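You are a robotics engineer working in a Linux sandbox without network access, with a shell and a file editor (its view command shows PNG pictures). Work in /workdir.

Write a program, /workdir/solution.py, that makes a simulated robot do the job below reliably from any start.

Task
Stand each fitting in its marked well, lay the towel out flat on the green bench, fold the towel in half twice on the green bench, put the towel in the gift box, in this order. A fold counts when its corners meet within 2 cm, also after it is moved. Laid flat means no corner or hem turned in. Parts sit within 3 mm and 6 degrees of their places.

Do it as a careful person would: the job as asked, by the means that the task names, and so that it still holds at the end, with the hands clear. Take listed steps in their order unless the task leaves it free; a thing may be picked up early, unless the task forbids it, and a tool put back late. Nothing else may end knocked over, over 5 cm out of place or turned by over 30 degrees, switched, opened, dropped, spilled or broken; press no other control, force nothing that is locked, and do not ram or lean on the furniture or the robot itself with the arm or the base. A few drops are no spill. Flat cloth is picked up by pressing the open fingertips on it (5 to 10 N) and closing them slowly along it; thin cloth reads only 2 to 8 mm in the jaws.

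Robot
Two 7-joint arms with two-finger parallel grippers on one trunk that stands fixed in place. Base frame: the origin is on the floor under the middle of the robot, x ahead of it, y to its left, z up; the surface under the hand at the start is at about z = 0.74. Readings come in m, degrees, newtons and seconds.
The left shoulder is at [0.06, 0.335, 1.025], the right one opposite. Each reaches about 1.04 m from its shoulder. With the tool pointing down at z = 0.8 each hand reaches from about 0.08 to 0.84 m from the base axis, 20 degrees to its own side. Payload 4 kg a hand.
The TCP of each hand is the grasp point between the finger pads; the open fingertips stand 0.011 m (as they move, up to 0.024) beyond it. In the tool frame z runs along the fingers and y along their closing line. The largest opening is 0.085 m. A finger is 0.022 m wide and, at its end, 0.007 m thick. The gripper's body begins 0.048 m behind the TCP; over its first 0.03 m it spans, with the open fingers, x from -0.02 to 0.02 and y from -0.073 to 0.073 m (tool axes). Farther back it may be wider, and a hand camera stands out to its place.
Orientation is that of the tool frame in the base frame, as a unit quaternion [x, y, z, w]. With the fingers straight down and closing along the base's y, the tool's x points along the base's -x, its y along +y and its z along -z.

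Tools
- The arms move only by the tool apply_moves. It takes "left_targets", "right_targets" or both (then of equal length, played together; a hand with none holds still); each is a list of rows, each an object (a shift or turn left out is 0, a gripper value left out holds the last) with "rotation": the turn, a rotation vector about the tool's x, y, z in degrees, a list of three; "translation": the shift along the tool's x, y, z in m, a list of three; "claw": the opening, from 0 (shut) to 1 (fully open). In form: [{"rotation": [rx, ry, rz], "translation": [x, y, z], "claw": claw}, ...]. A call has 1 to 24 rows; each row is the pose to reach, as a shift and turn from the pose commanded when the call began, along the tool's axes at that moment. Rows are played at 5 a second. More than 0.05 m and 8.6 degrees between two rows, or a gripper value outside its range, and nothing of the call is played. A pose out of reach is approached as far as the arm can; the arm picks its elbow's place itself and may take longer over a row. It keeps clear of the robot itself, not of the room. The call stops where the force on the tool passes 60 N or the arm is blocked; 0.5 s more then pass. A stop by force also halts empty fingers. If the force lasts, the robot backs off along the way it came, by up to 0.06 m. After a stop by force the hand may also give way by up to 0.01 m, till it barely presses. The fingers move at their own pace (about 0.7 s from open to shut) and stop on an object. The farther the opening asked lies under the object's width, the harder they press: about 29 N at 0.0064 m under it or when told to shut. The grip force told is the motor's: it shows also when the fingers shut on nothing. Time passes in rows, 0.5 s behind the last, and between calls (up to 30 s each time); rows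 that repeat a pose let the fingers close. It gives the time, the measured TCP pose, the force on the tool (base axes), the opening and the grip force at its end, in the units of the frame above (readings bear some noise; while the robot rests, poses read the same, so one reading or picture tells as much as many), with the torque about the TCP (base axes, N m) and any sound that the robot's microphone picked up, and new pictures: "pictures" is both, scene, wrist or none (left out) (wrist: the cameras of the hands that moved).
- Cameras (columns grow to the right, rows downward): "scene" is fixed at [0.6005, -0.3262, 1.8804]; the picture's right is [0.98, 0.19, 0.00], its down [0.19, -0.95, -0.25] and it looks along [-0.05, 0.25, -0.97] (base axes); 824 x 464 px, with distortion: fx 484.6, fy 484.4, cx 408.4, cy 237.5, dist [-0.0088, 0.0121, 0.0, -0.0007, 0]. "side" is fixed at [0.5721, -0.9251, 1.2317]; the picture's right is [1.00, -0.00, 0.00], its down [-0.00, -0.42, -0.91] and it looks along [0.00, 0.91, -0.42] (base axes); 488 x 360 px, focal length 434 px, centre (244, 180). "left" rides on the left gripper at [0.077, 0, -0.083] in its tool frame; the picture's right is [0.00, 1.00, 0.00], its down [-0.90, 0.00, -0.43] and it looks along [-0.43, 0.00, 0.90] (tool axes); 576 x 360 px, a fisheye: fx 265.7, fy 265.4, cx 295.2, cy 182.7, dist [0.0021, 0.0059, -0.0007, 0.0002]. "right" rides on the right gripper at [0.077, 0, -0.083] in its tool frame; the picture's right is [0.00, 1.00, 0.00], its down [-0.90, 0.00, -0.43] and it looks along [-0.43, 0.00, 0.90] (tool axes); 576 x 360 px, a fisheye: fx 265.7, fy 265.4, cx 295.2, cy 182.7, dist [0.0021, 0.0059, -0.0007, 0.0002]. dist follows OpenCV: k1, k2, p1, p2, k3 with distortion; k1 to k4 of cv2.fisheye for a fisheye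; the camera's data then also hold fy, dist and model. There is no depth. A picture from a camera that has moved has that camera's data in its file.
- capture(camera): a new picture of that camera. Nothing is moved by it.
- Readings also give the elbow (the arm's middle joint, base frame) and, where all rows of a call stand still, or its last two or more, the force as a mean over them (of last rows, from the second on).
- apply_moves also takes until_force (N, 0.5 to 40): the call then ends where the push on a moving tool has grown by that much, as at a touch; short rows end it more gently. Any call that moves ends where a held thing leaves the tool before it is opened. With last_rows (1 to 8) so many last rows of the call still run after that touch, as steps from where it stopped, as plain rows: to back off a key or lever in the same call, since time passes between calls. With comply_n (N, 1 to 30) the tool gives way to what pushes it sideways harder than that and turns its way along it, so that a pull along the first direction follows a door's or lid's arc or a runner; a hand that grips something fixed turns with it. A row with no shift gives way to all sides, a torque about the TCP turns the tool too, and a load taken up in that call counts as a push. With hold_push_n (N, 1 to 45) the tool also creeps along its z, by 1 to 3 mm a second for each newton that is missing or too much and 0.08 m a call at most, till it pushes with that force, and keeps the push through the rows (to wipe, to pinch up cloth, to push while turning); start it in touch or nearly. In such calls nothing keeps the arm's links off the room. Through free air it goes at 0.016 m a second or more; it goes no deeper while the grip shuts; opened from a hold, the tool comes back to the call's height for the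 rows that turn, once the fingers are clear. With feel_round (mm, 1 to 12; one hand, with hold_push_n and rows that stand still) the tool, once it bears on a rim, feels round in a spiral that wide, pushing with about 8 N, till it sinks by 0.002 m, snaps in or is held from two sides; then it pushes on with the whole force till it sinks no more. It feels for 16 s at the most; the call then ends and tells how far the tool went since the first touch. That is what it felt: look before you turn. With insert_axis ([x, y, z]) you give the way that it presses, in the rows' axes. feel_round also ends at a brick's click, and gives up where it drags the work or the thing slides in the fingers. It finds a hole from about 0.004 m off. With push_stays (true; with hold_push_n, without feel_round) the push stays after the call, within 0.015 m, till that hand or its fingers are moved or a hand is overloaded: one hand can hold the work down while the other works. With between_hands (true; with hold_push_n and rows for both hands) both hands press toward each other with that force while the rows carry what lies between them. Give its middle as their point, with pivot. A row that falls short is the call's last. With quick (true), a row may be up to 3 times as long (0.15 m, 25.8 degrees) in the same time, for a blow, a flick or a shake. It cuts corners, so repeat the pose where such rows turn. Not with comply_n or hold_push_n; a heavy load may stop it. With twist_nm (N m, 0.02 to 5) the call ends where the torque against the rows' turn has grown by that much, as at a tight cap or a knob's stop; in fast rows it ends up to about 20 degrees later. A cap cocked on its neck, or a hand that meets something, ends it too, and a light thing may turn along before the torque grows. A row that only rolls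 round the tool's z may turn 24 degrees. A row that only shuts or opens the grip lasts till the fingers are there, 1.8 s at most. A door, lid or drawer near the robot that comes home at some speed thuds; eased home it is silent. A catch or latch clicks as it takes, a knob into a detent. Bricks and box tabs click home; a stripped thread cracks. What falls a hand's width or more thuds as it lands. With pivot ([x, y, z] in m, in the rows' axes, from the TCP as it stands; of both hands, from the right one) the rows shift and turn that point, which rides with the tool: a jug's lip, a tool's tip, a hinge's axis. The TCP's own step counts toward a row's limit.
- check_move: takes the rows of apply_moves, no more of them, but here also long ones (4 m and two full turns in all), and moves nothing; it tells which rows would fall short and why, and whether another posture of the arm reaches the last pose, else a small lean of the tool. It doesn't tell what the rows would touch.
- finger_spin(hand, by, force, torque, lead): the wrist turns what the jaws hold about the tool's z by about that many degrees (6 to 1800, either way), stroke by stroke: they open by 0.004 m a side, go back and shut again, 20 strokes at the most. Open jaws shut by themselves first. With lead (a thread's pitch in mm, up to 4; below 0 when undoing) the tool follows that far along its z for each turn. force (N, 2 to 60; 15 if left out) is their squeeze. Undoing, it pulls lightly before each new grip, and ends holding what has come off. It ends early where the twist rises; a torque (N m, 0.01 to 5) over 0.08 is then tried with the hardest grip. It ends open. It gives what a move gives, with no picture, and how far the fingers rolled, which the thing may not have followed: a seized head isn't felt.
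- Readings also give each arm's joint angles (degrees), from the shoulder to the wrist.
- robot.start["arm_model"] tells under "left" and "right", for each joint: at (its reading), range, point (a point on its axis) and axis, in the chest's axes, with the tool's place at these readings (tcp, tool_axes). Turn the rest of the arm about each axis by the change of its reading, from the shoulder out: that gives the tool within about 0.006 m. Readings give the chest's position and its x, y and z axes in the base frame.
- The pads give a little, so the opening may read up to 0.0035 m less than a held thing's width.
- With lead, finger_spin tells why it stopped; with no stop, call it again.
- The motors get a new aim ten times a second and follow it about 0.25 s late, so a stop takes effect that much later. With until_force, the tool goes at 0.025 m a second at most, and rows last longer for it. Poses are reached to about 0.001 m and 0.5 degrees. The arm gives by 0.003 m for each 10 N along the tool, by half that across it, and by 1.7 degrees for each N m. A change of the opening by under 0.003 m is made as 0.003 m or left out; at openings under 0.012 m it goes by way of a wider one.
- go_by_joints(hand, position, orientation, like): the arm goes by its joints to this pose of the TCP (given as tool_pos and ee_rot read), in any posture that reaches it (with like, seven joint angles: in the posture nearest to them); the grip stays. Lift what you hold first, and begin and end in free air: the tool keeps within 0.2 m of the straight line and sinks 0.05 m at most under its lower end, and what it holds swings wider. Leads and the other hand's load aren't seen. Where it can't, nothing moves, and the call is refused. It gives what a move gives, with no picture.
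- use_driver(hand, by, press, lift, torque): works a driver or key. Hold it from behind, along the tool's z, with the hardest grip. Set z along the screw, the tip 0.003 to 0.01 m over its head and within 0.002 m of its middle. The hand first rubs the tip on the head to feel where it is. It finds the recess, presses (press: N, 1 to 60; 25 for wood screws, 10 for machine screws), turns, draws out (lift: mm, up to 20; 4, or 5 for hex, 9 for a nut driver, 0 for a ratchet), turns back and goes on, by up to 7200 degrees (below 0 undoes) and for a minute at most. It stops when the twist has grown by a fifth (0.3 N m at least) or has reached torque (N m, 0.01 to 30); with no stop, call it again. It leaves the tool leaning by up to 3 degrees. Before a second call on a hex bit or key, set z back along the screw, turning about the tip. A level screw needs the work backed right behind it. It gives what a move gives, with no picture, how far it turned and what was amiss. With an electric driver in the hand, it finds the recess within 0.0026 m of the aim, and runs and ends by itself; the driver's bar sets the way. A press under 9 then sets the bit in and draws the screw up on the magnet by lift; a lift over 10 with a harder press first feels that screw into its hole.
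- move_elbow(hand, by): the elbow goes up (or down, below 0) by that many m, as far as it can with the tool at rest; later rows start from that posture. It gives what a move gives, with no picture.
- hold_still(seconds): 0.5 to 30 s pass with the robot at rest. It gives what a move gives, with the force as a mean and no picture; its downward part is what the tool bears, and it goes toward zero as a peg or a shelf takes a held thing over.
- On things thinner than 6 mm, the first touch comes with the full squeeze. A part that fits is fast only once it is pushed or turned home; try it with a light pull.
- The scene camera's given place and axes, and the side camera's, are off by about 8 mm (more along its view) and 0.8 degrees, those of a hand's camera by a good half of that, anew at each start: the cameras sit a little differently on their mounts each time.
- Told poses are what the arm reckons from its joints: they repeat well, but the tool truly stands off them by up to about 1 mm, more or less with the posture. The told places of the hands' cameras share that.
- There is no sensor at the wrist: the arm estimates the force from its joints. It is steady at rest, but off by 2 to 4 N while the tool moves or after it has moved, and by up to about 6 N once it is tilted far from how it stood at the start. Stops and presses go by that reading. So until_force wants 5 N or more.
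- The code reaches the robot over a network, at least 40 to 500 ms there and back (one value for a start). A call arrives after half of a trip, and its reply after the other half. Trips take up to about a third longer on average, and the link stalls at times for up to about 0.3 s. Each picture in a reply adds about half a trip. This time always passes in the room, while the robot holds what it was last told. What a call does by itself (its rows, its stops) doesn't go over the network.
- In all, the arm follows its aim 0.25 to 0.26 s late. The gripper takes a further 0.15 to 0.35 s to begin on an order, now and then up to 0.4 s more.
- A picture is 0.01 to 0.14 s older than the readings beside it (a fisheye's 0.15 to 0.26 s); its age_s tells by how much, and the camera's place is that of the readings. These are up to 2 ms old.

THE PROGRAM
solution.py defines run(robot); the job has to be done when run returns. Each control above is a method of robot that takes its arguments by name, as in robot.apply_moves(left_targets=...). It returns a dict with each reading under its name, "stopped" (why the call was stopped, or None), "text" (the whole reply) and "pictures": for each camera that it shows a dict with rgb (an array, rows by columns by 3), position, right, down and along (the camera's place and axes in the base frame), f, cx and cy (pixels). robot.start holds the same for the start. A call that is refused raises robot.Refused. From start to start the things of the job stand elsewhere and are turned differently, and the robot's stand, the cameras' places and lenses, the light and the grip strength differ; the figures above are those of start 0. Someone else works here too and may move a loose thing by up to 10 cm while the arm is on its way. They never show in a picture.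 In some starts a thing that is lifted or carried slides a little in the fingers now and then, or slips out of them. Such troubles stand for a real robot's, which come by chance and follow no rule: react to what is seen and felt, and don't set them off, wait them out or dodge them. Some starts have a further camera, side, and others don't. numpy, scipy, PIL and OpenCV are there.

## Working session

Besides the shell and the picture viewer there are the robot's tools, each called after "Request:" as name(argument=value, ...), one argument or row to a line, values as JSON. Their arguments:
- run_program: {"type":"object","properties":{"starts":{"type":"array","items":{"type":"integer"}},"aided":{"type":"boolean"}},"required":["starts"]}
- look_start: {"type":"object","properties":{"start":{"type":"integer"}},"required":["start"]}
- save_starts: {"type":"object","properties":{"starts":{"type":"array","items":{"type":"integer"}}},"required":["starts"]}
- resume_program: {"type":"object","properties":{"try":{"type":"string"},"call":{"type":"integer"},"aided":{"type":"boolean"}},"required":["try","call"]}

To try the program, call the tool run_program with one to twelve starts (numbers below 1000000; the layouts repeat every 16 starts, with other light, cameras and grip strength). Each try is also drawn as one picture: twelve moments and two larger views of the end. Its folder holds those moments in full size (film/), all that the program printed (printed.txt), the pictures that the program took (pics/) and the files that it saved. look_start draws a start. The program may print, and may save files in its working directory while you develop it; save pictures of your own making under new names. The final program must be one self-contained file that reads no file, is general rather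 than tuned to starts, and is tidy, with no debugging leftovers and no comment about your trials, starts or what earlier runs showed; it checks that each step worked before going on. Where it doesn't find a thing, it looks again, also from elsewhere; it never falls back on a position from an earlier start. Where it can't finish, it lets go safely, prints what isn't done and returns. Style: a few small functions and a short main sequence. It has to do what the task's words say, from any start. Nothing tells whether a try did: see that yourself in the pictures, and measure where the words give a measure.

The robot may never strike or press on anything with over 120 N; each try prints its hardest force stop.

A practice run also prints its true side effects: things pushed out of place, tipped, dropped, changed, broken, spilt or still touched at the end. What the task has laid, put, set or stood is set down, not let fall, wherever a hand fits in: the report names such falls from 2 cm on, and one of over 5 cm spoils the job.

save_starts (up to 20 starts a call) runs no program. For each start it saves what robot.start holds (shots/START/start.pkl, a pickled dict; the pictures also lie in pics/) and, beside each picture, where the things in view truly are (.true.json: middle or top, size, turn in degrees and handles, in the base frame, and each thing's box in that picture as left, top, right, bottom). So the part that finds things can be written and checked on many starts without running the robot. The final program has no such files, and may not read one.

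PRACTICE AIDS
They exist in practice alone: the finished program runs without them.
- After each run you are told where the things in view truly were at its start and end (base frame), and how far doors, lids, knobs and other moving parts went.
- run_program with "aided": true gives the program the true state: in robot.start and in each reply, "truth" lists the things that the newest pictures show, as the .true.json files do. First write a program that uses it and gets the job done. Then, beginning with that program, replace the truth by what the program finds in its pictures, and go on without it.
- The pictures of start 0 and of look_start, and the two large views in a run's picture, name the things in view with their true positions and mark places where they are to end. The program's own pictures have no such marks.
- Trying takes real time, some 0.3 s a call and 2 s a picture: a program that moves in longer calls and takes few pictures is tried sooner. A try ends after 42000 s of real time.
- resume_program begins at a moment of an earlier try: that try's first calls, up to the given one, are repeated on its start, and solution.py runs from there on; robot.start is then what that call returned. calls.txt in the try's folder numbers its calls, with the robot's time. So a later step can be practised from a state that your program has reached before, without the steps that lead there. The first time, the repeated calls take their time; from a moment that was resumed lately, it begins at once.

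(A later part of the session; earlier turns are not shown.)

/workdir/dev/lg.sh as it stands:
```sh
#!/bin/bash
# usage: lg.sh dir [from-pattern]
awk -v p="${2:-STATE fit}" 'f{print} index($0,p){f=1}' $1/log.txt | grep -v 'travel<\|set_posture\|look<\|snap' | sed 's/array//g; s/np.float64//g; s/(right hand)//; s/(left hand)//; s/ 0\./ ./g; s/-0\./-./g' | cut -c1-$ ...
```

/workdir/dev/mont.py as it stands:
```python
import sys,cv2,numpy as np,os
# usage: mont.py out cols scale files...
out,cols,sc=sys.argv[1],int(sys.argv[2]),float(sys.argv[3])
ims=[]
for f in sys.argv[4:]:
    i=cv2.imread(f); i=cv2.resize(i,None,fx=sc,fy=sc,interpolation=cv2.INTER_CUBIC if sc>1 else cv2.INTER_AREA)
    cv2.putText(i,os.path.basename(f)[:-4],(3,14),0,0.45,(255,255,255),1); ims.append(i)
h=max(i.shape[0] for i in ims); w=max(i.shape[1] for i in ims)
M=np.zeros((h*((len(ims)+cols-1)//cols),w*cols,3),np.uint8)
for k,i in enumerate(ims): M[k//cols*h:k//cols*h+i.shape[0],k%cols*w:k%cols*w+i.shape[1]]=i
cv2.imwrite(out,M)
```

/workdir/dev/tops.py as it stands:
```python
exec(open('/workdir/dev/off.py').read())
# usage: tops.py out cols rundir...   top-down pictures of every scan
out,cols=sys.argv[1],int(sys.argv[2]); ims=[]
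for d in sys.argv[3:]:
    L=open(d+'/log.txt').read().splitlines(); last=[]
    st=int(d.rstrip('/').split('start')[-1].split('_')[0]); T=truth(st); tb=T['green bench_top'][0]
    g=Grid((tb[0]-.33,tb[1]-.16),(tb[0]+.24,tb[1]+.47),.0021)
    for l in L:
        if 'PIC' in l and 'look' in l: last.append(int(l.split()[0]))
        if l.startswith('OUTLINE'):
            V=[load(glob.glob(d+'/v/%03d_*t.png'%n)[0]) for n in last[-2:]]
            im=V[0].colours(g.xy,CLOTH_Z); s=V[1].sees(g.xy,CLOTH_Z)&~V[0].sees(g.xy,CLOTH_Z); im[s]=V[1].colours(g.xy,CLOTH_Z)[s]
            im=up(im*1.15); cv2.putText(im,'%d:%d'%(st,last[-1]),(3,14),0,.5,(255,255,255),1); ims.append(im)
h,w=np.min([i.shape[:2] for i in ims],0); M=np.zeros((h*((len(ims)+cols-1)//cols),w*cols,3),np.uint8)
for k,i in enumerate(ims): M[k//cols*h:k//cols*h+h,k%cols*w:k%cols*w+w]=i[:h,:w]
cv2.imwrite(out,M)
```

Request:
run_program(
  starts=[0,1,2,3,4,5,6,7,9,10,12,13],
  aided=true,
)

```text
start 0: the program ran to its end; ended at 266 s after 123 calls; force stops 0; side effects: none; picture: runs/007_start0/film.png
truly, at the start (base frame, m): bath plug middle [0.707, 0.07, 0.757], turned -26.0 degrees; drain strainer middle [0.691, -0.107, 0.758], turned 112.0 degrees; suction hook middle [0.777, -0.276, 0.759], turned -121.0 degrees; suction hook middle [0.761, -0.069, 0.759], turned 162.0 degrees; towel middle [0.485, 0.258, 0.765], its own corners [[0.466, 0.373, 0.743], [0.498, 0.294, 0.743], [0.605, 0.2, 0.746], [0.473, 0.363, 0.761]], 20% lying open; green bench top [0.585, 0.07, 0.74], turned -90.0 degrees; gift box top [0.445, -0.108, 0.744], turned -90.0 degrees; gift box middle [0.445, -0.145, 0.757], turned -90.0 degrees
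truly, at the end (base frame, m): bath plug middle [0.351, -0.24, 0.761], turned 23.0 degrees; drain strainer middle [0.412, -0.239, 0.762], turned 82.0 degrees; suction hook middle [0.472, -0.239, 0.763], turned -113.0 degrees; suction hook middle [0.717, -0.086, 0.754], turned 139.0 degrees; towel middle [0.485, 0.258, 0.765], its own corners [[0.466, 0.373, 0.743], [0.498, 0.294, 0.743], [0.605, 0.2, 0.746], [0.473, 0.363, 0.761]], 20% lying open; green bench top [0.585, 0.07, 0.74], turned -90.0 degrees; gift box top [0.445, -0.108, 0.744], turned -90.0 degrees; gift box middle [0.445, -0.145, 0.757], turned -90.0 degrees
FAILED the hook isn't in its well

start 1: the program ran to its end; ended at 598 s after 328 calls; force stops 0; side effects: none; picture: runs/007_start1/film.png
truly, at the start (base frame, m): bath plug middle [0.747, -0.232, 0.757], turned 98.0 degrees; drain strainer middle [0.648, -0.079, 0.758], turned -112.0 degrees; suction hook middle [0.728, -0.123, 0.759], turned 32.0 degrees; suction hook middle [0.71, -0.322, 0.759], turned -139.0 degrees; towel middle [0.406, 0.135, 0.771], its own corners [[0.311, 0.205, 0.753], [0.41, 0.173, 0.743], [0.518, 0.165, 0.743], [0.346, 0.204, 0.762]], 19% lying open; green bench top [0.535, 0.02, 0.74], turned -90.0 degrees; gift box top [0.395, -0.158, 0.744], turned -90.0 degrees; gift box middle [0.395, -0.195, 0.757], turned -90.0 degrees
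truly, at the end (base frame, m): bath plug middle [0.303, -0.289, 0.761], turned 11.0 degrees; drain strainer middle [0.364, -0.288, 0.762], turned 173.0 degrees; suction hook middle [0.48, -0.288, 0.763], turned 21.0 degrees; suction hook middle [0.422, -0.288, 0.763], turned -163.0 degrees; towel middle [0.484, 0.171, 0.744], its own corners [[0.608, 0.367, 0.744], [0.414, 0.359, 0.743], [0.433, -0.021, 0.743], [0.624, -0.013, 0.743]], 86% lying open; green bench top [0.535, 0.02, 0.74], turned -90.0 degrees; gift box top [0.395, -0.158, 0.744], turned -90.0 degrees; gift box middle [0.395, -0.195, 0.757], turned -90.0 degrees
FAILED the towel isn't flat

start 2: the program ran to its end; ended at 561 s after 322 calls; force stops 0; side effects: none; picture: runs/007_start2/film.png
truly, at the start (base frame, m): bath plug middle [0.523, -0.317, 0.757], turned 5.0 degrees; drain strainer middle [0.533, -0.138, 0.758], turned -120.0 degrees; suction hook middle [0.539, -0.009, 0.759], turned 90.0 degrees; suction hook middle [0.602, -0.302, 0.759], turned 143.0 degrees; towel middle [0.356, 0.125, 0.768], its own corners [[0.334, 0.23, 0.743], [0.366, 0.154, 0.743], [0.461, 0.036, 0.743], [0.37, 0.212, 0.75]], 19% lying open; green bench top [0.485, 0.02, 0.74], turned -90.0 degrees; gift box top [0.345, -0.158, 0.744], turned -90.0 degrees; gift box middle [0.345, -0.195, 0.757], turned -90.0 degrees
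truly, at the end (base frame, m): bath plug middle [0.252, -0.289, 0.761], turned -106.0 degrees; drain strainer middle [0.312, -0.289, 0.762], turned 138.0 degrees; suction hook middle [0.372, -0.29, 0.763], turned 4.0 degrees; suction hook middle [0.43, -0.289, 0.763], turned 115.0 degrees; towel middle [0.477, 0.177, 0.753], its own corners [[0.486, 0.126, 0.743], [0.468, -0.058, 0.743], [0.468, 0.21, 0.743], [0.418, 0.402, 0.758]], 39% lying open; green bench top [0.485, 0.02, 0.74], turned -90.0 degrees; gift box top [0.345, -0.158, 0.744], turned -90.0 degrees; gift box middle [0.345, -0.195, 0.757], turned -90.0 degrees
FAILED the towel isn't flat

start 3: the program ran to its end; ended at 570 s after 267 calls; force stops 0; side effects: none; picture: runs/007_start3/film.png
truly, at the start (base frame, m): bath plug middle [0.545, -0.243, 0.757], turned 0.0 degrees; drain strainer middle [0.576, -0.017, 0.758], turned 106.0 degrees; suction hook middle [0.574, -0.153, 0.759], turned -145.0 degrees; suction hook middle [0.704, -0.162, 0.759], turned -70.0 degrees; towel middle [0.426, 0.246, 0.772], its own corners [[0.333, 0.313, 0.748], [0.438, 0.29, 0.743], [0.534, 0.273, 0.743], [0.37, 0.324, 0.761]], 19% lying open; green bench top [0.485, 0.07, 0.74], turned -90.0 degrees; gift box top [0.345, -0.108, 0.744], turned -90.0 degrees; gift box middle [0.345, -0.145, 0.757], turned -90.0 degrees
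truly, at the end (base frame, m): bath plug middle [0.253, -0.236, 0.761], turned 104.0 degrees; drain strainer middle [0.312, -0.237, 0.762], turned 4.0 degrees; suction hook middle [0.372, -0.236, 0.763], turned 151.0 degrees; suction hook middle [0.429, -0.236, 0.763], turned -131.0 degrees; towel middle [0.487, 0.217, 0.747], its own corners [[0.443, 0.048, 0.743], [0.579, 0.044, 0.743], [0.606, 0.416, 0.743], [0.41, 0.387, 0.743]], 80% lying open; green bench top [0.485, 0.07, 0.74], turned -90.0 degrees; gift box top [0.345, -0.106, 0.744], turned -90.0 degrees; gift box middle [0.345, -0.143, 0.757], turned -90.0 degrees; banded plush roll middle [0.535, -0.65, 0.767], turned 0.0 degrees
FAILED the towel isn't flat

start 4: the program ran to its end; ended at 565 s after 321 calls; force stops 0; side effects: none; picture: runs/007_start4/film.png
truly, at the start (base frame, m): bath plug middle [0.692, 0.077, 0.757], turned -51.0 degrees; drain strainer middle [0.64, -0.077, 0.758], turned -99.0 degrees; suction hook middle [0.7, -0.19, 0.759], turned -103.0 degrees; suction hook middle [0.645, -0.291, 0.759], turned -110.0 degrees; towel middle [0.442, 0.174, 0.768], its own corners [[0.346, 0.248, 0.753], [0.447, 0.217, 0.743], [0.552, 0.208, 0.743], [0.385, 0.253, 0.761]], 19% lying open; green bench top [0.585, 0.02, 0.74], turned -90.0 degrees; gift box top [0.445, -0.158, 0.744], turned -90.0 degrees; gift box middle [0.445, -0.195, 0.757], turned -90.0 degrees
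truly, at the end (base frame, m): bath plug middle [0.351, -0.29, 0.761], turned -13.0 degrees; drain strainer middle [0.411, -0.289, 0.762], turned -86.0 degrees; suction hook middle [0.472, -0.288, 0.763], turned -110.0 degrees; suction hook middle [0.53, -0.288, 0.763], turned -111.0 degrees; towel middle [0.416, 0.233, 0.749], its own corners [[0.248, 0.219, 0.743], [0.393, -0.002, 0.758], [0.325, 0.362, 0.743], [0.539, 0.426, 0.752]], 57% lying open; green bench top [0.585, 0.02, 0.74], turned -90.0 degrees; gift box top [0.445, -0.158, 0.744], turned -90.0 degrees; gift box middle [0.445, -0.195, 0.757], turned -90.0 degrees
FAILED the towel isn't flat

start 5: the program ran to its end; ended at 634 s after 315 calls; force stops 0; side effects: none; picture: runs/007_start5/film.png
truly, at the start (base frame, m): bath plug middle [0.57, -0.116, 0.757], turned 45.0 degrees; drain strainer middle [0.643, -0.358, 0.758], turned -65.0 degrees; suction hook middle [0.676, -0.072, 0.759], turned -123.0 degrees; suction hook middle [0.585, -0.293, 0.759], turned 91.0 degrees; towel middle [0.423, 0.106, 0.763], its own corners [[0.371, 0.215, 0.755], [0.428, 0.147, 0.745], [0.566, 0.056, 0.748], [0.399, 0.171, 0.783]], 24% lying open; green bench top [0.485, 0.02, 0.74], turned -90.0 degrees; gift box top [0.345, -0.158, 0.744], turned -90.0 degrees; gift box middle [0.345, -0.195, 0.757], turned -90.0 degrees
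truly, at the end (base frame, m): bath plug middle [0.254, -0.281, 0.761], turned -54.0 degrees; drain strainer middle [0.314, -0.282, 0.762], turned -144.0 degrees; suction hook middle [0.431, -0.286, 0.763], turned -173.0 degrees; suction hook middle [0.374, -0.285, 0.763], turned 35.0 degrees; towel middle [0.438, 0.194, 0.761], its own corners [[0.439, 0.122, 0.743], [0.483, 0.144, 0.748], [0.534, 0.152, 0.743], [0.515, 0.179, 0.76]], 23% lying open; green bench top [0.485, 0.02, 0.74], turned -90.0 degrees; gift box top [0.352, -0.153, 0.744], turned -92.0 degrees; gift box middle [0.35, -0.19, 0.757], turned -92.0 degrees
FAILED the towel isn't flat

start 6: the program ran to its end; ended at 557 s after 290 calls; force stops 0; side effects: none; picture: runs/007_start6/film.png
truly, at the start (base frame, m): bath plug middle [0.736, -0.154, 0.757], turned -97.0 degrees; drain strainer middle [0.752, 0.04, 0.758], turned -19.0 degrees; suction hook middle [0.667, -0.018, 0.759], turned 104.0 degrees; suction hook middle [0.688, -0.304, 0.759], turned -154.0 degrees; towel middle [0.525, 0.088, 0.765], its own corners [[0.482, 0.19, 0.743], [0.532, 0.121, 0.743], [0.656, 0.034, 0.743], [0.497, 0.191, 0.76]], 20% lying open; green bench top [0.635, 0.02, 0.74], turned -90.0 degrees; gift box top [0.495, -0.158, 0.744], turned -90.0 degrees; gift box middle [0.495, -0.195, 0.757], turned -90.0 degrees
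truly, at the end (base frame, m): bath plug middle [0.402, -0.289, 0.761], turned -166.0 degrees; drain strainer middle [0.462, -0.29, 0.762], turned -41.0 degrees; suction hook middle [0.522, -0.289, 0.763], turned 82.0 degrees; suction hook middle [0.58, -0.289, 0.763], turned -153.0 degrees; towel middle [0.492, -0.158, 0.756], its own corners [[0.564, -0.246, 0.747], [0.599, -0.205, 0.754], [0.594, -0.211, 0.751], [0.581, -0.223, 0.751]], 28% lying open; green bench top [0.635, 0.02, 0.74], turned -90.0 degrees; gift box top [0.495, -0.158, 0.744], turned -90.0 degrees; gift box middle [0.495, -0.195, 0.757], turned -90.0 degrees

start 7: the program ran to its end; ended at 631 s after 368 calls; force stops 0; side effects: none; picture: runs/007_start7/film.png
truly, at the start (base frame, m): bath plug middle [0.589, 0.092, 0.757], turned 49.0 degrees; drain strainer middle [0.712, -0.037, 0.758], turned -49.0 degrees; suction hook middle [0.669, 0.057, 0.759], turned 3.0 degrees; suction hook middle [0.709, -0.173, 0.759], turned 51.0 degrees; towel middle [0.505, 0.227, 0.766], its own corners [[0.466, 0.329, 0.752], [0.51, 0.259, 0.745], [0.649, 0.183, 0.75], [0.473, 0.296, 0.779]], 22% lying open; green bench top [0.635, 0.12, 0.74], turned -90.0 degrees; gift box top [0.495, -0.058, 0.744], turned -90.0 degrees; gift box middle [0.495, -0.095, 0.757], turned -90.0 degrees
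truly, at the end (base frame, m): bath plug middle [0.402, -0.189, 0.761], turned 4.0 degrees; drain strainer middle [0.462, -0.188, 0.762], turned -56.0 degrees; suction hook middle [0.523, -0.188, 0.763], turned -13.0 degrees; suction hook middle [0.582, -0.188, 0.763], turned 60.0 degrees; towel middle [0.482, 0.288, 0.763], its own corners [[0.454, 0.233, 0.743], [0.446, 0.305, 0.743], [0.552, 0.284, 0.769], [0.524, 0.298, 0.743]], 23% lying open; green bench top [0.635, 0.12, 0.74], turned -90.0 degrees; gift box top [0.495, -0.057, 0.744], turned -90.0 degrees; gift box middle [0.496, -0.094, 0.757], turned -90.0 degrees
FAILED the towel isn't flat

start 9: the program ran to its end; ended at 592 s after 292 calls; force stops 0; side effects: none; picture: runs/007_start9/film.png
truly, at the start (base frame, m): bath plug middle [0.606, -0.322, 0.757], turned 67.0 degrees; drain strainer middle [0.675, -0.25, 0.758], turned 168.0 degrees; suction hook middle [0.628, -0.112, 0.759], turned -149.0 degrees; suction hook middle [0.789, -0.101, 0.759], turned 177.0 degrees; towel middle [0.497, 0.189, 0.773], its own corners [[0.404, 0.263, 0.758], [0.508, 0.223, 0.743], [0.604, 0.211, 0.743], [0.457, 0.27, 0.757]], 18% lying open; green bench top [0.585, 0.07, 0.74], turned -90.0 degrees; gift box top [0.445, -0.108, 0.744], turned -90.0 degrees; gift box middle [0.445, -0.145, 0.757], turned -90.0 degrees
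truly, at the end (base frame, m): bath plug middle [0.35, -0.239, 0.761], turned 23.0 degrees; drain strainer middle [0.411, -0.239, 0.762], turned 144.0 degrees; suction hook middle [0.471, -0.239, 0.763], turned -166.0 degrees; suction hook middle [0.529, -0.239, 0.763], turned 169.0 degrees; towel middle [0.418, 0.214, 0.749], its own corners [[0.334, 0.439, 0.743], [0.595, 0.342, 0.743], [0.391, 0.013, 0.743], [0.311, 0.127, 0.745]], 69% lying open; green bench top [0.585, 0.07, 0.74], turned -90.0 degrees; gift box top [0.444, -0.108, 0.744], turned -90.0 degrees; gift box middle [0.444, -0.145, 0.757], turned -90.0 degrees
FAILED the towel isn't flat

start 10: the program ran to its end; ended at 612 s after 326 calls; force stops 0; side effects: none; picture: runs/007_start10/film.png
truly, at the start (base frame, m): bath plug middle [0.622, -0.223, 0.757], turned -114.0 degrees; drain strainer middle [0.688, 0.052, 0.758], turned -93.0 degrees; suction hook middle [0.747, -0.216, 0.759], turned 21.0 degrees; suction hook middle [0.723, -0.073, 0.759], turned -9.0 degrees; towel middle [0.432, 0.233, 0.764], its own corners [[0.328, 0.307, 0.749], [0.455, 0.315, 0.743], [0.539, 0.272, 0.743], [0.369, 0.302, 0.77]], 23% lying open; green bench top [0.585, 0.12, 0.74], turned -90.0 degrees; gift box top [0.445, -0.058, 0.744], turned -90.0 degrees; gift box middle [0.445, -0.095, 0.757], turned -90.0 degrees
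truly, at the end (base frame, m): bath plug middle [0.353, -0.188, 0.761], turned -155.0 degrees; drain strainer middle [0.412, -0.189, 0.762], turned -132.0 degrees; suction hook middle [0.53, -0.188, 0.763], turned 27.0 degrees; suction hook middle [0.472, -0.189, 0.763], turned -11.0 degrees; towel middle [0.495, 0.281, 0.761], its own corners [[0.433, 0.286, 0.743], [0.621, 0.253, 0.743], [0.483, 0.32, 0.757], [0.442, 0.263, 0.814]], 25% lying open; green bench top [0.585, 0.12, 0.74], turned -90.0 degrees; gift box top [0.445, -0.058, 0.744], turned -90.0 degrees; gift box middle [0.445, -0.095, 0.757], turned -90.0 degrees; banded plush roll middle [0.635, -0.6, 0.767], turned 0.0 degrees
FAILED the towel isn't flat

start 12: the program ran to its end; ended at 699 s after 387 calls; force stops 0; side effects: none; picture: runs/007_start12/film.png
truly, at the start (base frame, m): bath plug middle [0.579, -0.004, 0.757], turned 45.0 degrees; drain strainer middle [0.645, -0.202, 0.758], turned 170.0 degrees; suction hook middle [0.706, -0.27, 0.759], turned -166.0 degrees; suction hook middle [0.651, -0.022, 0.759], turned 23.0 degrees; towel middle [0.451, 0.118, 0.768], its own corners [[0.43, 0.218, 0.743], [0.459, 0.146, 0.744], [0.556, 0.039, 0.743], [0.454, 0.215, 0.743]], 20% lying open; green bench top [0.535, 0.02, 0.74], turned -90.0 degrees; gift box top [0.395, -0.158, 0.744], turned -90.0 degrees; gift box middle [0.395, -0.195, 0.757], turned -90.0 degrees
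truly, at the end (base frame, m): bath plug middle [0.303, -0.289, 0.761], turned -66.0 degrees; drain strainer middle [0.362, -0.29, 0.762], turned 106.0 degrees; suction hook middle [0.48, -0.289, 0.763], turned -166.0 degrees; suction hook middle [0.422, -0.29, 0.763], turned -27.0 degrees; towel middle [0.39, -0.155, 0.757], its own corners [[0.47, -0.241, 0.754], [0.496, -0.172, 0.759], [0.493, -0.217, 0.749], [0.48, -0.228, 0.748]], 28% lying open; green bench top [0.535, 0.02, 0.74], turned -90.0 degrees; gift box top [0.395, -0.158, 0.744], turned -90.0 degrees; gift box middle [0.395, -0.195, 0.757], turned -90.0 degrees

start 13: the program ran to its end; ended at 591 s after 301 calls; force stops 0; side effects: none; picture: runs/007_start13/film.png
truly, at the start (base frame, m): bath plug middle [0.629, -0.171, 0.757], turned 11.0 degrees; drain strainer middle [0.663, 0.081, 0.758], turned -82.0 degrees; suction hook middle [0.797, -0.27, 0.759], turned 164.0 degrees; suction hook middle [0.68, 0.005, 0.759], turned -82.0 degrees; towel middle [0.52, 0.265, 0.765], its own corners [[0.51, 0.377, 0.744], [0.534, 0.3, 0.744], [0.635, 0.181, 0.747], [0.511, 0.37, 0.757]], 20% lying open; green bench top [0.585, 0.07, 0.74], turned -90.0 degrees; gift box top [0.445, -0.108, 0.744], turned -90.0 degrees; gift box middle [0.445, -0.145, 0.757], turned -90.0 degrees
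truly, at the end (base frame, m): bath plug middle [0.352, -0.238, 0.761], turned -49.0 degrees; drain strainer middle [0.412, -0.238, 0.762], turned -131.0 degrees; suction hook middle [0.529, -0.238, 0.763], turned 170.0 degrees; suction hook middle [0.472, -0.238, 0.763], turned -97.0 degrees; towel middle [0.49, 0.213, 0.746], its own corners [[0.389, 0.392, 0.743], [0.609, 0.415, 0.748], [0.604, 0.086, 0.743], [0.405, 0.006, 0.743]], 83% lying open; green bench top [0.585, 0.07, 0.74], turned -90.0 degrees; gift box top [0.445, -0.108, 0.744], turned -90.0 degrees; gift box middle [0.445, -0.145, 0.757], turned -90.0 degrees
FAILED the towel isn't flat
```

```bash
cd /workdir/runs; for s in 1 2 3 4 5 6 7 9 10 12 13; do echo "== $s"; grep -E 'MISHAP|SPAN|OUTLINE|STATE|TIP|CORNER|REFUSED' 007_start$s/log.txt | awk '{ if ($1=="OUTLINE") printf "O%s ", $3; else if ($1=="SPAN") printf "S%.2f ", $2; else if ($1=="MISHAP") printf "[%s] ", substr($0,8); else if ($1=="STATE") printf "<%s %s> ", $2,$3; else printf "%s ", substr($1,1,1)} END {print ""}'; done; cd ../dev; python3 tops.py /tmp/a.png 8 ../runs/007_start{1,2,3,4,5,7}
```

```text
== 1
<fit 84> O0.189 T [the hanging corner wasn't caught] O0.180 T S0.22 O0.367 O0.379 T S0.32 O0.353 O0.392 T [a move would leave an arm no room] O0.236 T S0.38 O0.513 C O0.727 C C 
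== 2
<fit 88> O0.188 T [the hanging corner wasn't caught] O0.174 T [the hanging corner wasn't caught] O0.191 T S0.40 O0.462 O0.507 T S0.44 O0.573 O0.577 T S0.42 [a move would leave an arm no room] O0.367 
== 3
<fit 88> O0.183 T [the hanging corner wasn't caught] O0.195 T S0.36 O0.709 O0.685 C C O0.899 C C O0.767 C C O0.780 
== 4
<fit 88> O0.198 T S0.17 O0.274 O0.320 T [the hanging corner wasn't caught] O0.229 T S0.43 O0.452 O0.419 T S0.40 O0.616 C O0.560 
== 5
<fit 110> O0.226 T S0.44 O0.428 O0.428 T [the hanging corner wasn't caught] O0.195 T S0.31 O0.618 C O0.358 T [the hanging corner wasn't caught] O0.223 
== 6
<fit 87> O0.200 T S0.25 O0.297 O0.308 T S0.39 O0.533 C O0.741 C C O0.967 <flat 222> O0.509 <fold1 248> O0.276 <fold2 268> O0.299 
== 7
<fit 90> O0.196 T [the hanging corner wasn't caught] O0.249 T [the hanging corner wasn't caught] O0.207 T [the hanging corner wasn't caught] O0.200 T [the hanging corner wasn't caught] O0.230 T [the hanging corner wasn't caught] O0.192 T [the hanging corner wasn't caught] 
== 9
<fit 90> O0.188 T S0.21 O0.408 O0.439 T S0.37 O0.529 O0.548 T S0.44 O0.456 O0.457 T S0.38 O0.711 C O0.672 
== 10
<fit 90> O0.228 T S0.15 [a move would leave an arm no room] O0.213 T [the hanging corner wasn't caught] O0.224 T S0.16 [a move would leave an arm no room] O0.264 T S0.36 O0.539 O0.535 T [the hanging corner wasn't caught] O0.237 
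== 12
<fit 84> O0.187 T [the hanging corner wasn't caught] O0.236 T [the hanging corner wasn't caught] O0.246 T S0.37 O0.459 O0.460 T S0.43 O0.449 C O0.735 C C O0.955 <flat 319> O0.507 <fold1 345> O0.278 <fold2 365> O0.297 
== 13
<fit 84> O0.186 T S0.23 O0.266 O0.366 T [the hanging corner wasn't caught] O0.209 T S0.35 O0.554 C O0.865 C C O0.770 C C O0.818 
```

View /tmp/a.png

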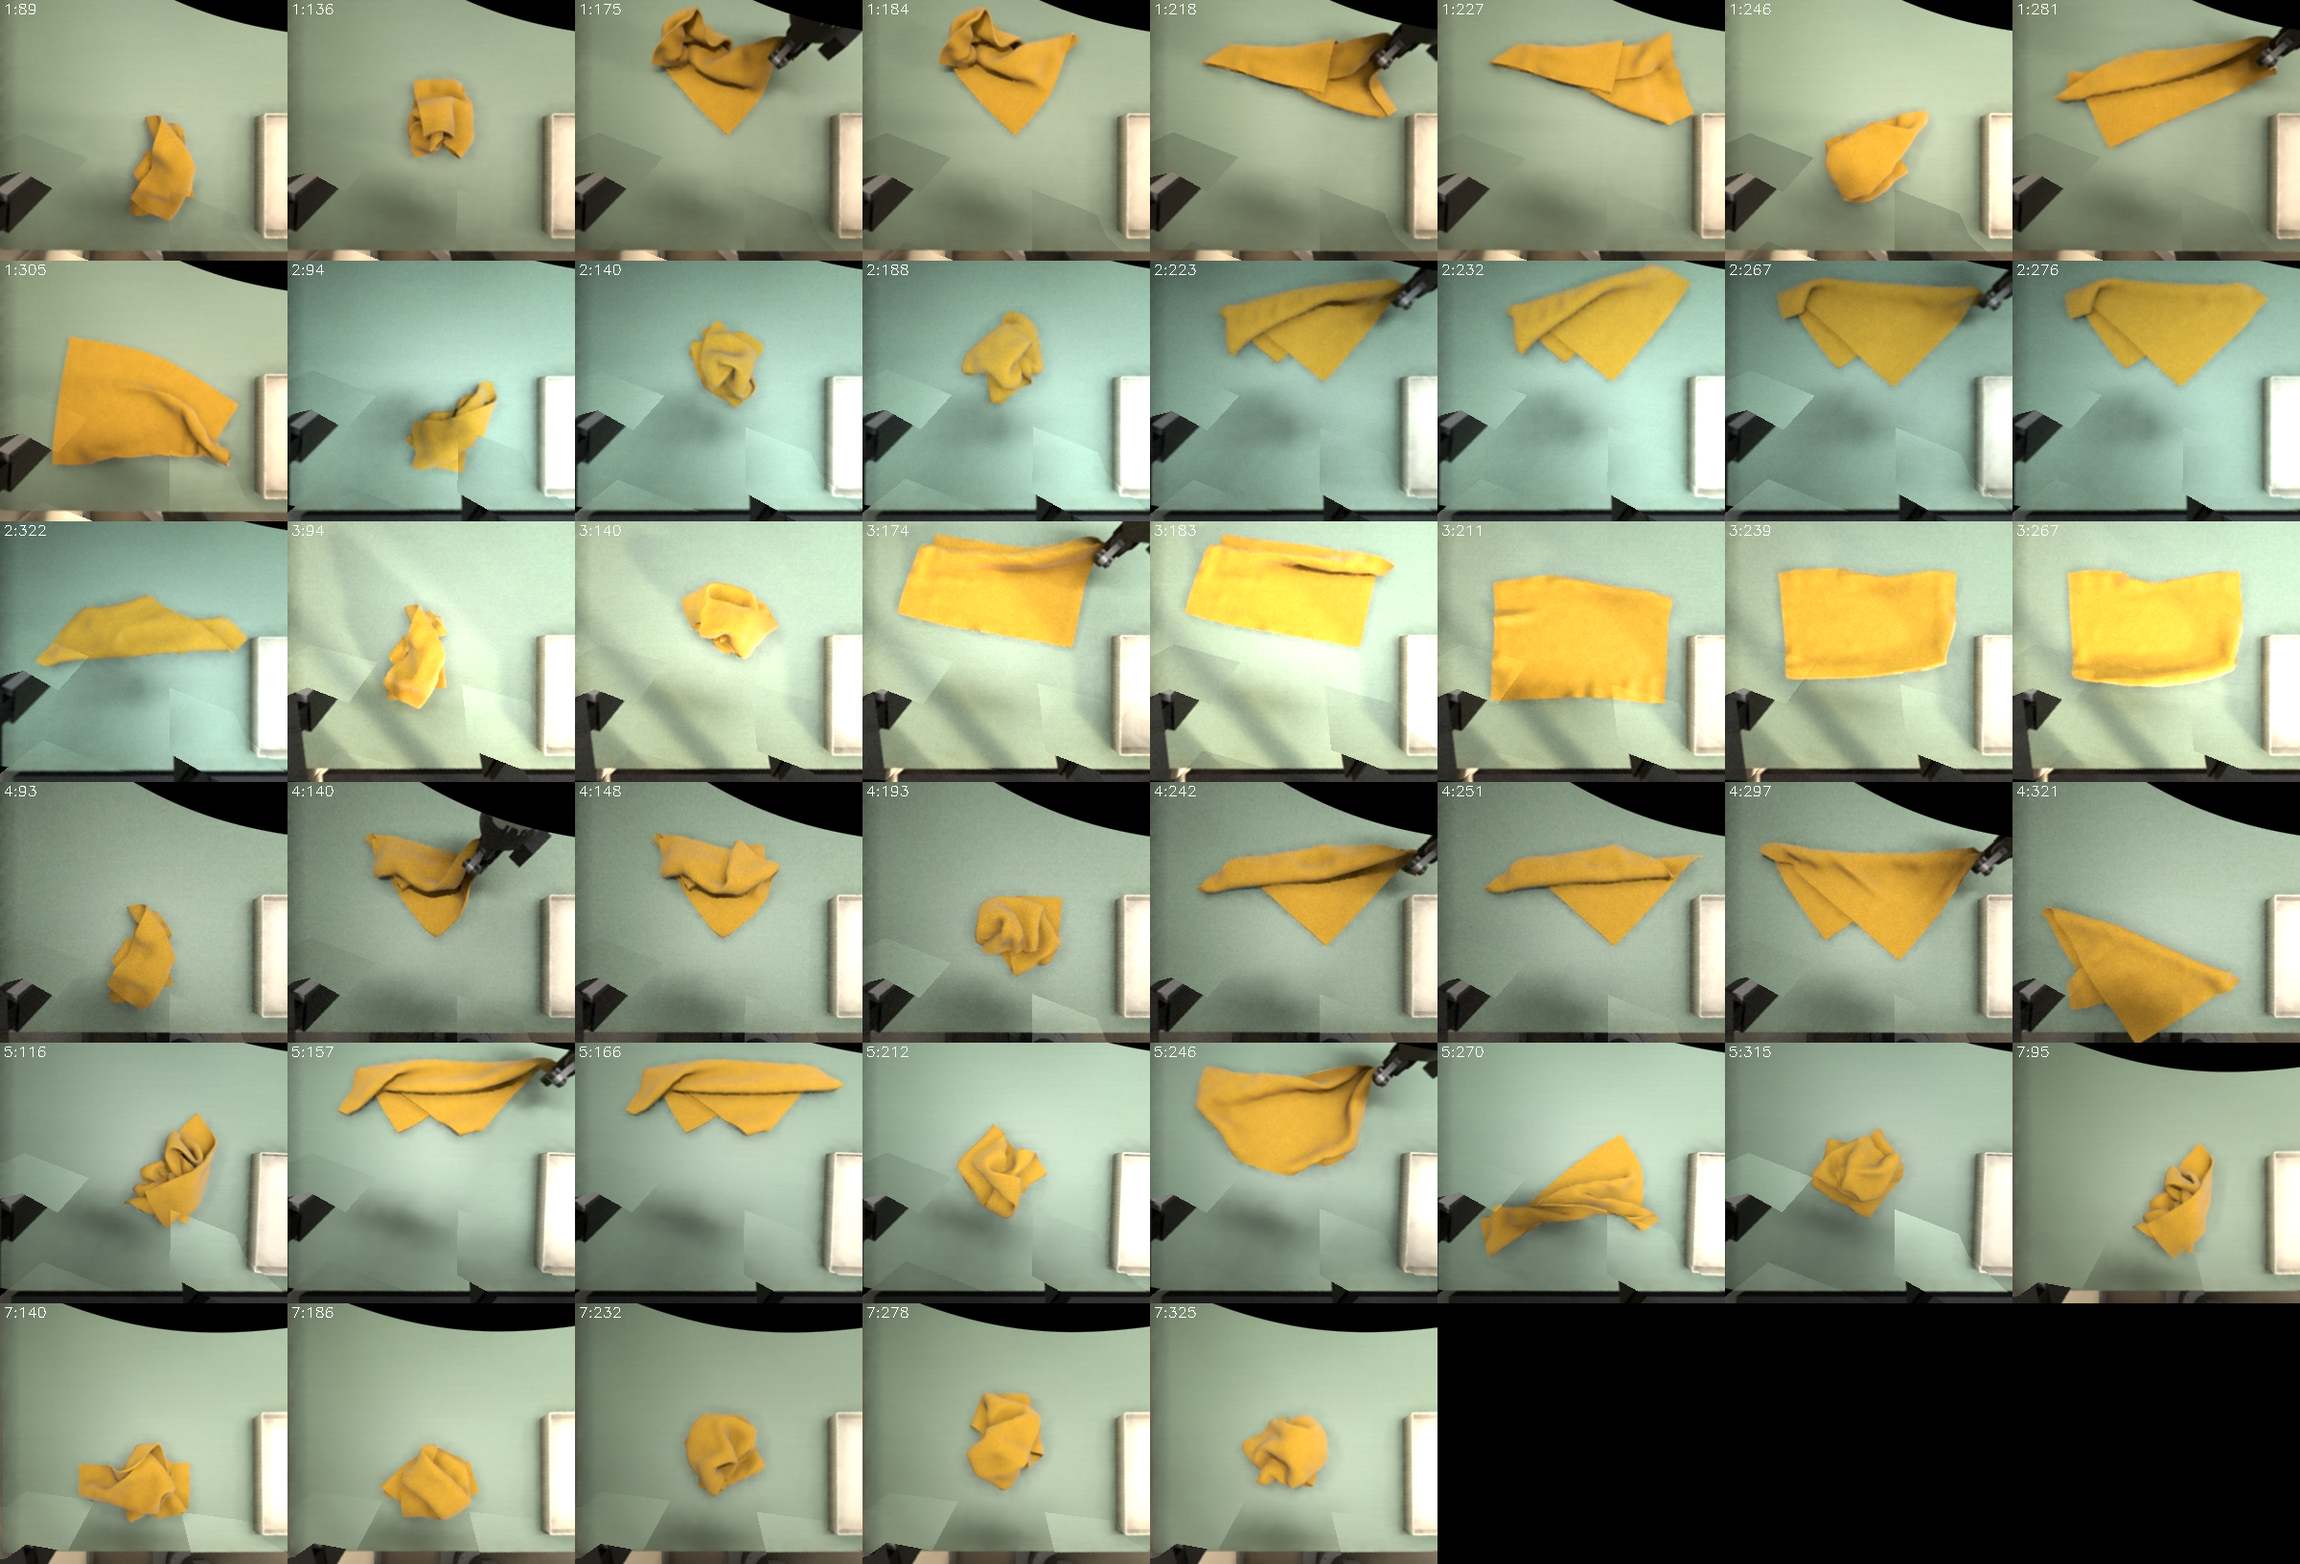

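```bash
cd /workdir/runs; for s in 0 1 6 12; do ls -l --time-style=+%T 007_start$s/{fit.pkl,log.txt} 2>/dev/null | awk '{printf "%s %s  ", $6,$7} END {print ""}'; done; for s in 1 2 3 4 5 7 10 13; do echo "== $s"; grep -E 'LOWEST|SPAN|MISHAP' 007_start$s/log.txt | head -14 | sed 's/LOWEST//; s/ 0\./ ./g; s/\[0\./[./' | tr '\n' ' '; echo; done; ../dev/lg.sh 007_start7 | sed -n '1,45p'
```

```text
14:28:40 007_start0/log.txt  
14:24:03 007_start1/fit.pkl  15:29:28 007_start1/log.txt  
14:25:06 007_start6/fit.pkl  15:18:46 007_start6/log.txt  
14:24:03 007_start12/fit.pkl  15:44:02 007_start12/log.txt  
== 1
 [ .6942 -0.114   1.1113] .0180  [ .7379 -0.0243  1.0891] .0178  [ .7314 -0.0619  1.0872] .0098  [ .7369 -0.0512  1.0889] .0151 MISHAP the hanging corner wasn't caught  [ .6639 -0.1164  1.0867] .0025  [ .6617 -0.1063  1.0888] .0028 SPAN .22058723812501996  [ .6781 -0.0966  1.0682] .0025  [ .6763 -0.1009  1.0726] .0027 SPAN .3176011871934959 MISHAP a move would leave an arm no room  [ .5934 -0.0676  1.0033] .0119  [ .5949 -0.0755  1.0135] .0017 
== 2
 [ .6408 -0.1174  1.0985] .0044  [ .6066 -0.1598  1.132 ] .0078  [ .6632 -0.0761  1.0808] .0038  [ .6155 -0.1711  1.1329] .0112  [ .6483 -0.0891  1.0908] .0021 MISHAP the hanging corner wasn't caught  [ .611  -0.0835  1.1452] .0000  [.798  .1156 1.0543] .0325  [.7886 .1031 1.0605] .0335  [.7896 .1078 1.0597] .0330 MISHAP the hanging corner wasn't caught  [.5658 .024  1.0023] .0033  [.5634 .0173 .999 ] .0001 SPAN .40321918810021906 
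== 3
 [ .667  -0.0133  1.1344] .0025  [.7016 .0742 1.0563] .0059  [ .6807 -0.0336  1.1112] .0012  [.6731 .0387 1.1003] .0051  [.6933 .0509 1.0594] .0075 MISHAP the hanging corner wasn't caught  [ .609  -0.0502  1.0267] .0007  [ .6074 -0.0481  1.0278] .0012 SPAN .35982777574059394 
== 4
 [ .6934 -0.1062  1.1506] .0020  [ .6839 -0.1     1.1329] .0051  [ .6876 -0.0977  1.1387] .0037 SPAN .17137984348018365  [ .6593 -0.1015  .9975] .0098  [ .6528 -0.1016  1.031 ] .0076  [ .651  -0.1086  1.0236] .0063  [ .6517 -0.1081  1.0269] .0068  [ .6513 -0.1084  1.0268] .0075  [ .6503 -0.1095  1.0271] .0061 MISHAP the hanging corner wasn't caught  [.738  .1452 .8373] .0216  [.6961 .0559 .909 ] .0200  [ .6425 -0.0026  .9551] .0005 
== 5
 [.6299 .0328 .895 ] .0019  [ .6032 -0.0419  .9487] .0007  [ .6043 -0.0326  .955 ] .0005 SPAN .4350122983311741  [ .5675 -0.1792  1.0954] .0455  [ .5693 -0.0679  .967 ] .0146  [ .561  -0.0644  .9587] .0128  [ .5612 -0.0657  .9591] .0111  [ .5614 -0.0585  .9563] .0121  [ .5611 -0.0602  .9557] .0118 MISHAP the hanging corner wasn't caught  [ .598  -0.0525  1.0809] .0015  [ .598  -0.051   1.0765] .0006 SPAN .3112626455015756 
== 7
 [.6156 .0711 .9768] .0025  [ .6314 -0.0179  1.0288] .0113  [.6351 .1029 .9873] .0070  [.6162 .0267 1.001 ] .0063  [.6326 .0674 1.0009] .0095  [.6183 .033  .9996] .0100 MISHAP the hanging corner wasn't caught  [.6043 .0331 .9839] .0238  [.6005 .0301 .9882] .0051  [.6004 .028  .9883] .0048  [.6017 .0324 .9877] .0057  [.6013 .0314 .9872] .0054  [.6006 .0282 .9888] .0047 MISHAP the hanging corner wasn't caught 
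== 10
 [.7323 .0324 1.0898] .0041  [.7227 .0289 1.0935] .0002 SPAN .14788346159799928 MISHAP a move would leave an arm no room  [ .7124 -0.0264  1.0777] .0048  [.6465 .1256 1.0935] .0046  [.6133 .0494 1.09  ] .0037  [ .7007 -0.0175  1.0573] .0005  [ .6556 -0.0316  1.1069] .0443 MISHAP the hanging corner wasn't caught  [ .7376 -0.0138  1.0787] .0002  [ .7217 -0.0355  1.0919] .0034  [ .722  -0.0348  1.095 ] .0035 SPAN .15788323368496143 
== 13
 [ .5871 -0.0138  1.092 ] .0032  [.6128 .0141 1.0842] .0042  [.6039 .0012 1.0873] .0038 SPAN .22641150092050916  [ .752  -0.0185  1.1533] .0064  [ .6814 -0.0184  1.108 ] .0009  [.75   .0168 1.1349] .0246  [ .6839 -0.0517  1.1278] .0094  [ .6708 -0.057   1.1655] .0056  [ .6712 -0.0588  1.1607] .0059 MISHAP the hanging corner wasn't caught  [ .7367 -0.0245  1.0399] .0039  [ .7276 -0.0332  1.0457] .0007 SPAN .35094083013188976 
OUTLINE area .196 c [0.5212 .215 ] ang 60 size [0.1151 .2069] [([0.415, .202], 150, 0), ([0.465, .174], 136, 0), ([0.653, .179], 74, 1), ([0.589, .248], 123, 0), ([0.469,
TIP [0.6531 .1786] [-.9947  .1026] [ .6252  .1815  .763  -5.8912  .      .    ]
97 177s(3) pinch<pinch_tip L .6247 .1817 .7979 h-6 t0 r0 w70.4 F-1,0,1  
98 180s(8) pinch<pinch_tip L .6249 .1812 .7555 h-6 t0 r0 w70.7 F-2,1,6  
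99 189s(61) pinch<pinch_tip L .6242 .1820 .7637 h-6 t1 r-0 w8.2 F2,1,6  
      T [[.466 .329 .752] [.51 .259 .745] [.646 .181 .755] [.473 .295 .779]] .21 .813
100 190s(10) lift<pinch L .6202 .1820 .7664 h-6 t0 r-0 w8.2 F0,1,0  
      T [[.466 .329 .752] [.51 .259 .745] [.642 .181 .757] [.473 .295 .779]] .2 .813
101 194s(45) carry<hang L .6184 .1839 1.1728 h-6 t9 r-2 w8.2 F-0,0,2  
      T [[.519 .153 .743] [.595 .156 .814] [.64 .183 1.167] [.658 .216 .962]] .1 1.167
102 198s(37) carry<hang L .6432 .0435 1.4046 h-26 t50 r0 w4.8 F-0,0,0  
      T [[.632 .048 .923] [.627 .01 1.041] [.663 .035 1.415] [.717 .063 1.181]] .1 1.415
      T [[.63 .049 .924] [.628 .009 1.041] [.663 .035 1.415] [.716 .072 1.181]] .1 1.415
104 203s(9) take_lowest<spread_heap R .6810 -.0907 1.0516 h78 t80 r-1 w85.3 F1,-4,2  
      T [[.632 .049 .924] [.63 .009 1.041] [.663 .035 1.415] [.716 .073 1.181]] .1 1.415
      T [[.63 .049 .924] [.629 .009 1.041] [.663 .035 1.415] [.716 .072 1.181]] .1 1.415
106 205s(12) take_lowest<spread_heap R .5832 -.0687 1.0519 h76 t80 r1 w85.3 F2,-4,4  
      T [[.631 .05 .924] [.629 .01 1.041] [.663 .035 1.415] [.717 .073 1.181]] .1 1.415
      T [[.631 .049 .924] [.629 .009 1.041] [.663 .035 1.415] [.716 .072 1.181]] .1 1.415
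LOWEST [0.6156 .0711 .9768] .0025
108 208s(14) take_lowest<spread_heap R .6465 -.0526 .9780 h81 t80 r-0 w85.3 F4,-5,3  
      T [[.632 .049 .924] [.629 .008 1.041] [.663 .035 1.415] [.716 .072 1.181]] .1 1.415
110 210s(13) take_lowest<spread_heap R .5481 -.0379 .9786 h81 t80 r-1 w85.3 F2,-3,1  
      T [[.632 .049 .924] [.629 .008 1.042] [.663 .035 1.415] [.716 .073 1.181]] .1 1.415
      T [[.631 .049 .924] [.629 .008 1.041] [.663 .035 1.415] [.716 .073 1.181]] .1 1.415
LOWEST [ .6314 -.0179  1.0288] .0113
112 212s(13) take_lowest<spread_heap R .6478 -.1446 1.0306 h74 t80 r1 w85.3 F3,-5,2  
      T [[.631 .049 .924] [.629 .008 1.041] [.663 .035 1.415] [.716 .072 1.181]] .1 1.415
      T [[.631 .05 .924] [.629 .009 1.041] [.663 .035 1.415] [.716 .072 1.181]] .1 1.415
114 214s(12) take_lowest<spread_heap R .5509 -.1181 1.0302 h74 t80 r0 w85.3 F2,-6,2  
      T [[.631 .05 .924] [.629 .009 1.041] [.663 .035 1.415] [.716 .073 1.181]] .1 1.415
      T [[.631 .049 .924] [.629 .008 1.041] [.663 .035 1.415] [.716 .072 1.181]] .1 1.415
LOWEST [0.6351 .1029 .9873] .0070
116 217s(13) take_lowest<spread_heap R .6689 -.0198 .9889 h84 t80 r-2 w85.3 F2,-3,2  
      T [[.631 .049 .924] [.629 .009 1.042] [.663 .035 1.415] [.716 .073 1.181]] .1 1.415
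      T [[.631 .048 .924] [.629 .008 1.041] [.663 .035 1.415] [.716 .071 1.181]] .1 1.415
118 219s(11) take_lowest<spread_heap R .5695 -.0076 .9889 h81 t80 r1 w85.3 F1,-4,2  
      T [[.631 .049 .924] [.629 .008 1.041] [.662 .035 1.415] [.716 .072 1.181]] .1 1.415
      T [[.631 .049 .924] [.629 .008 1.041] [.663 .035 1.415] [.716 .072 1.181]] .1 1.415
LOWEST [0.6162 .0267 1.001 ] .0063
120 221s(10) take_lowest<spread_heap R .6412 -.0989 1.0029 h80 t80 r-1 w85.3 F1,-4,0  
      T [[.631 .049 .924] [.629 .009 1.041] [.663 .035 1.415] [.716 .072 1.181]] .1 1.415
      T [[.631 .049 .924] [.629 .008 1.041] [.663 .035 1.415] [.716 .072 1.181]] .1 1.415
122 223s(11) take_lowest<spread_heap R .5423 -.0774 1.0026 h77 t80 r1 w85.3 F4,-5,2  
      T [[.631 .05 .924] [.629 .009 1.041] [.663 .035 1.415] [.716 .072 1.181]] .1 1.415
```

```bash
cd /workdir/runs; python3 ../dev/mont.py /tmp/a.png 4 0.85 007_start7/v/{105,107,109,111}_right.png $(ls 007_start4/v/*_right.png | tail -22 | head -0) $(for s in 1 2 3 10; do n=$(awk '/STATE fit/{f=1} f&&/look<take_lowest/{print $1}' 007_start$s/log.txt | sed -n '3,4p'); for k in $n; do printf "007_start$s/v/%03d_right.png " $k; done; done)
```

```text
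(no output)
```

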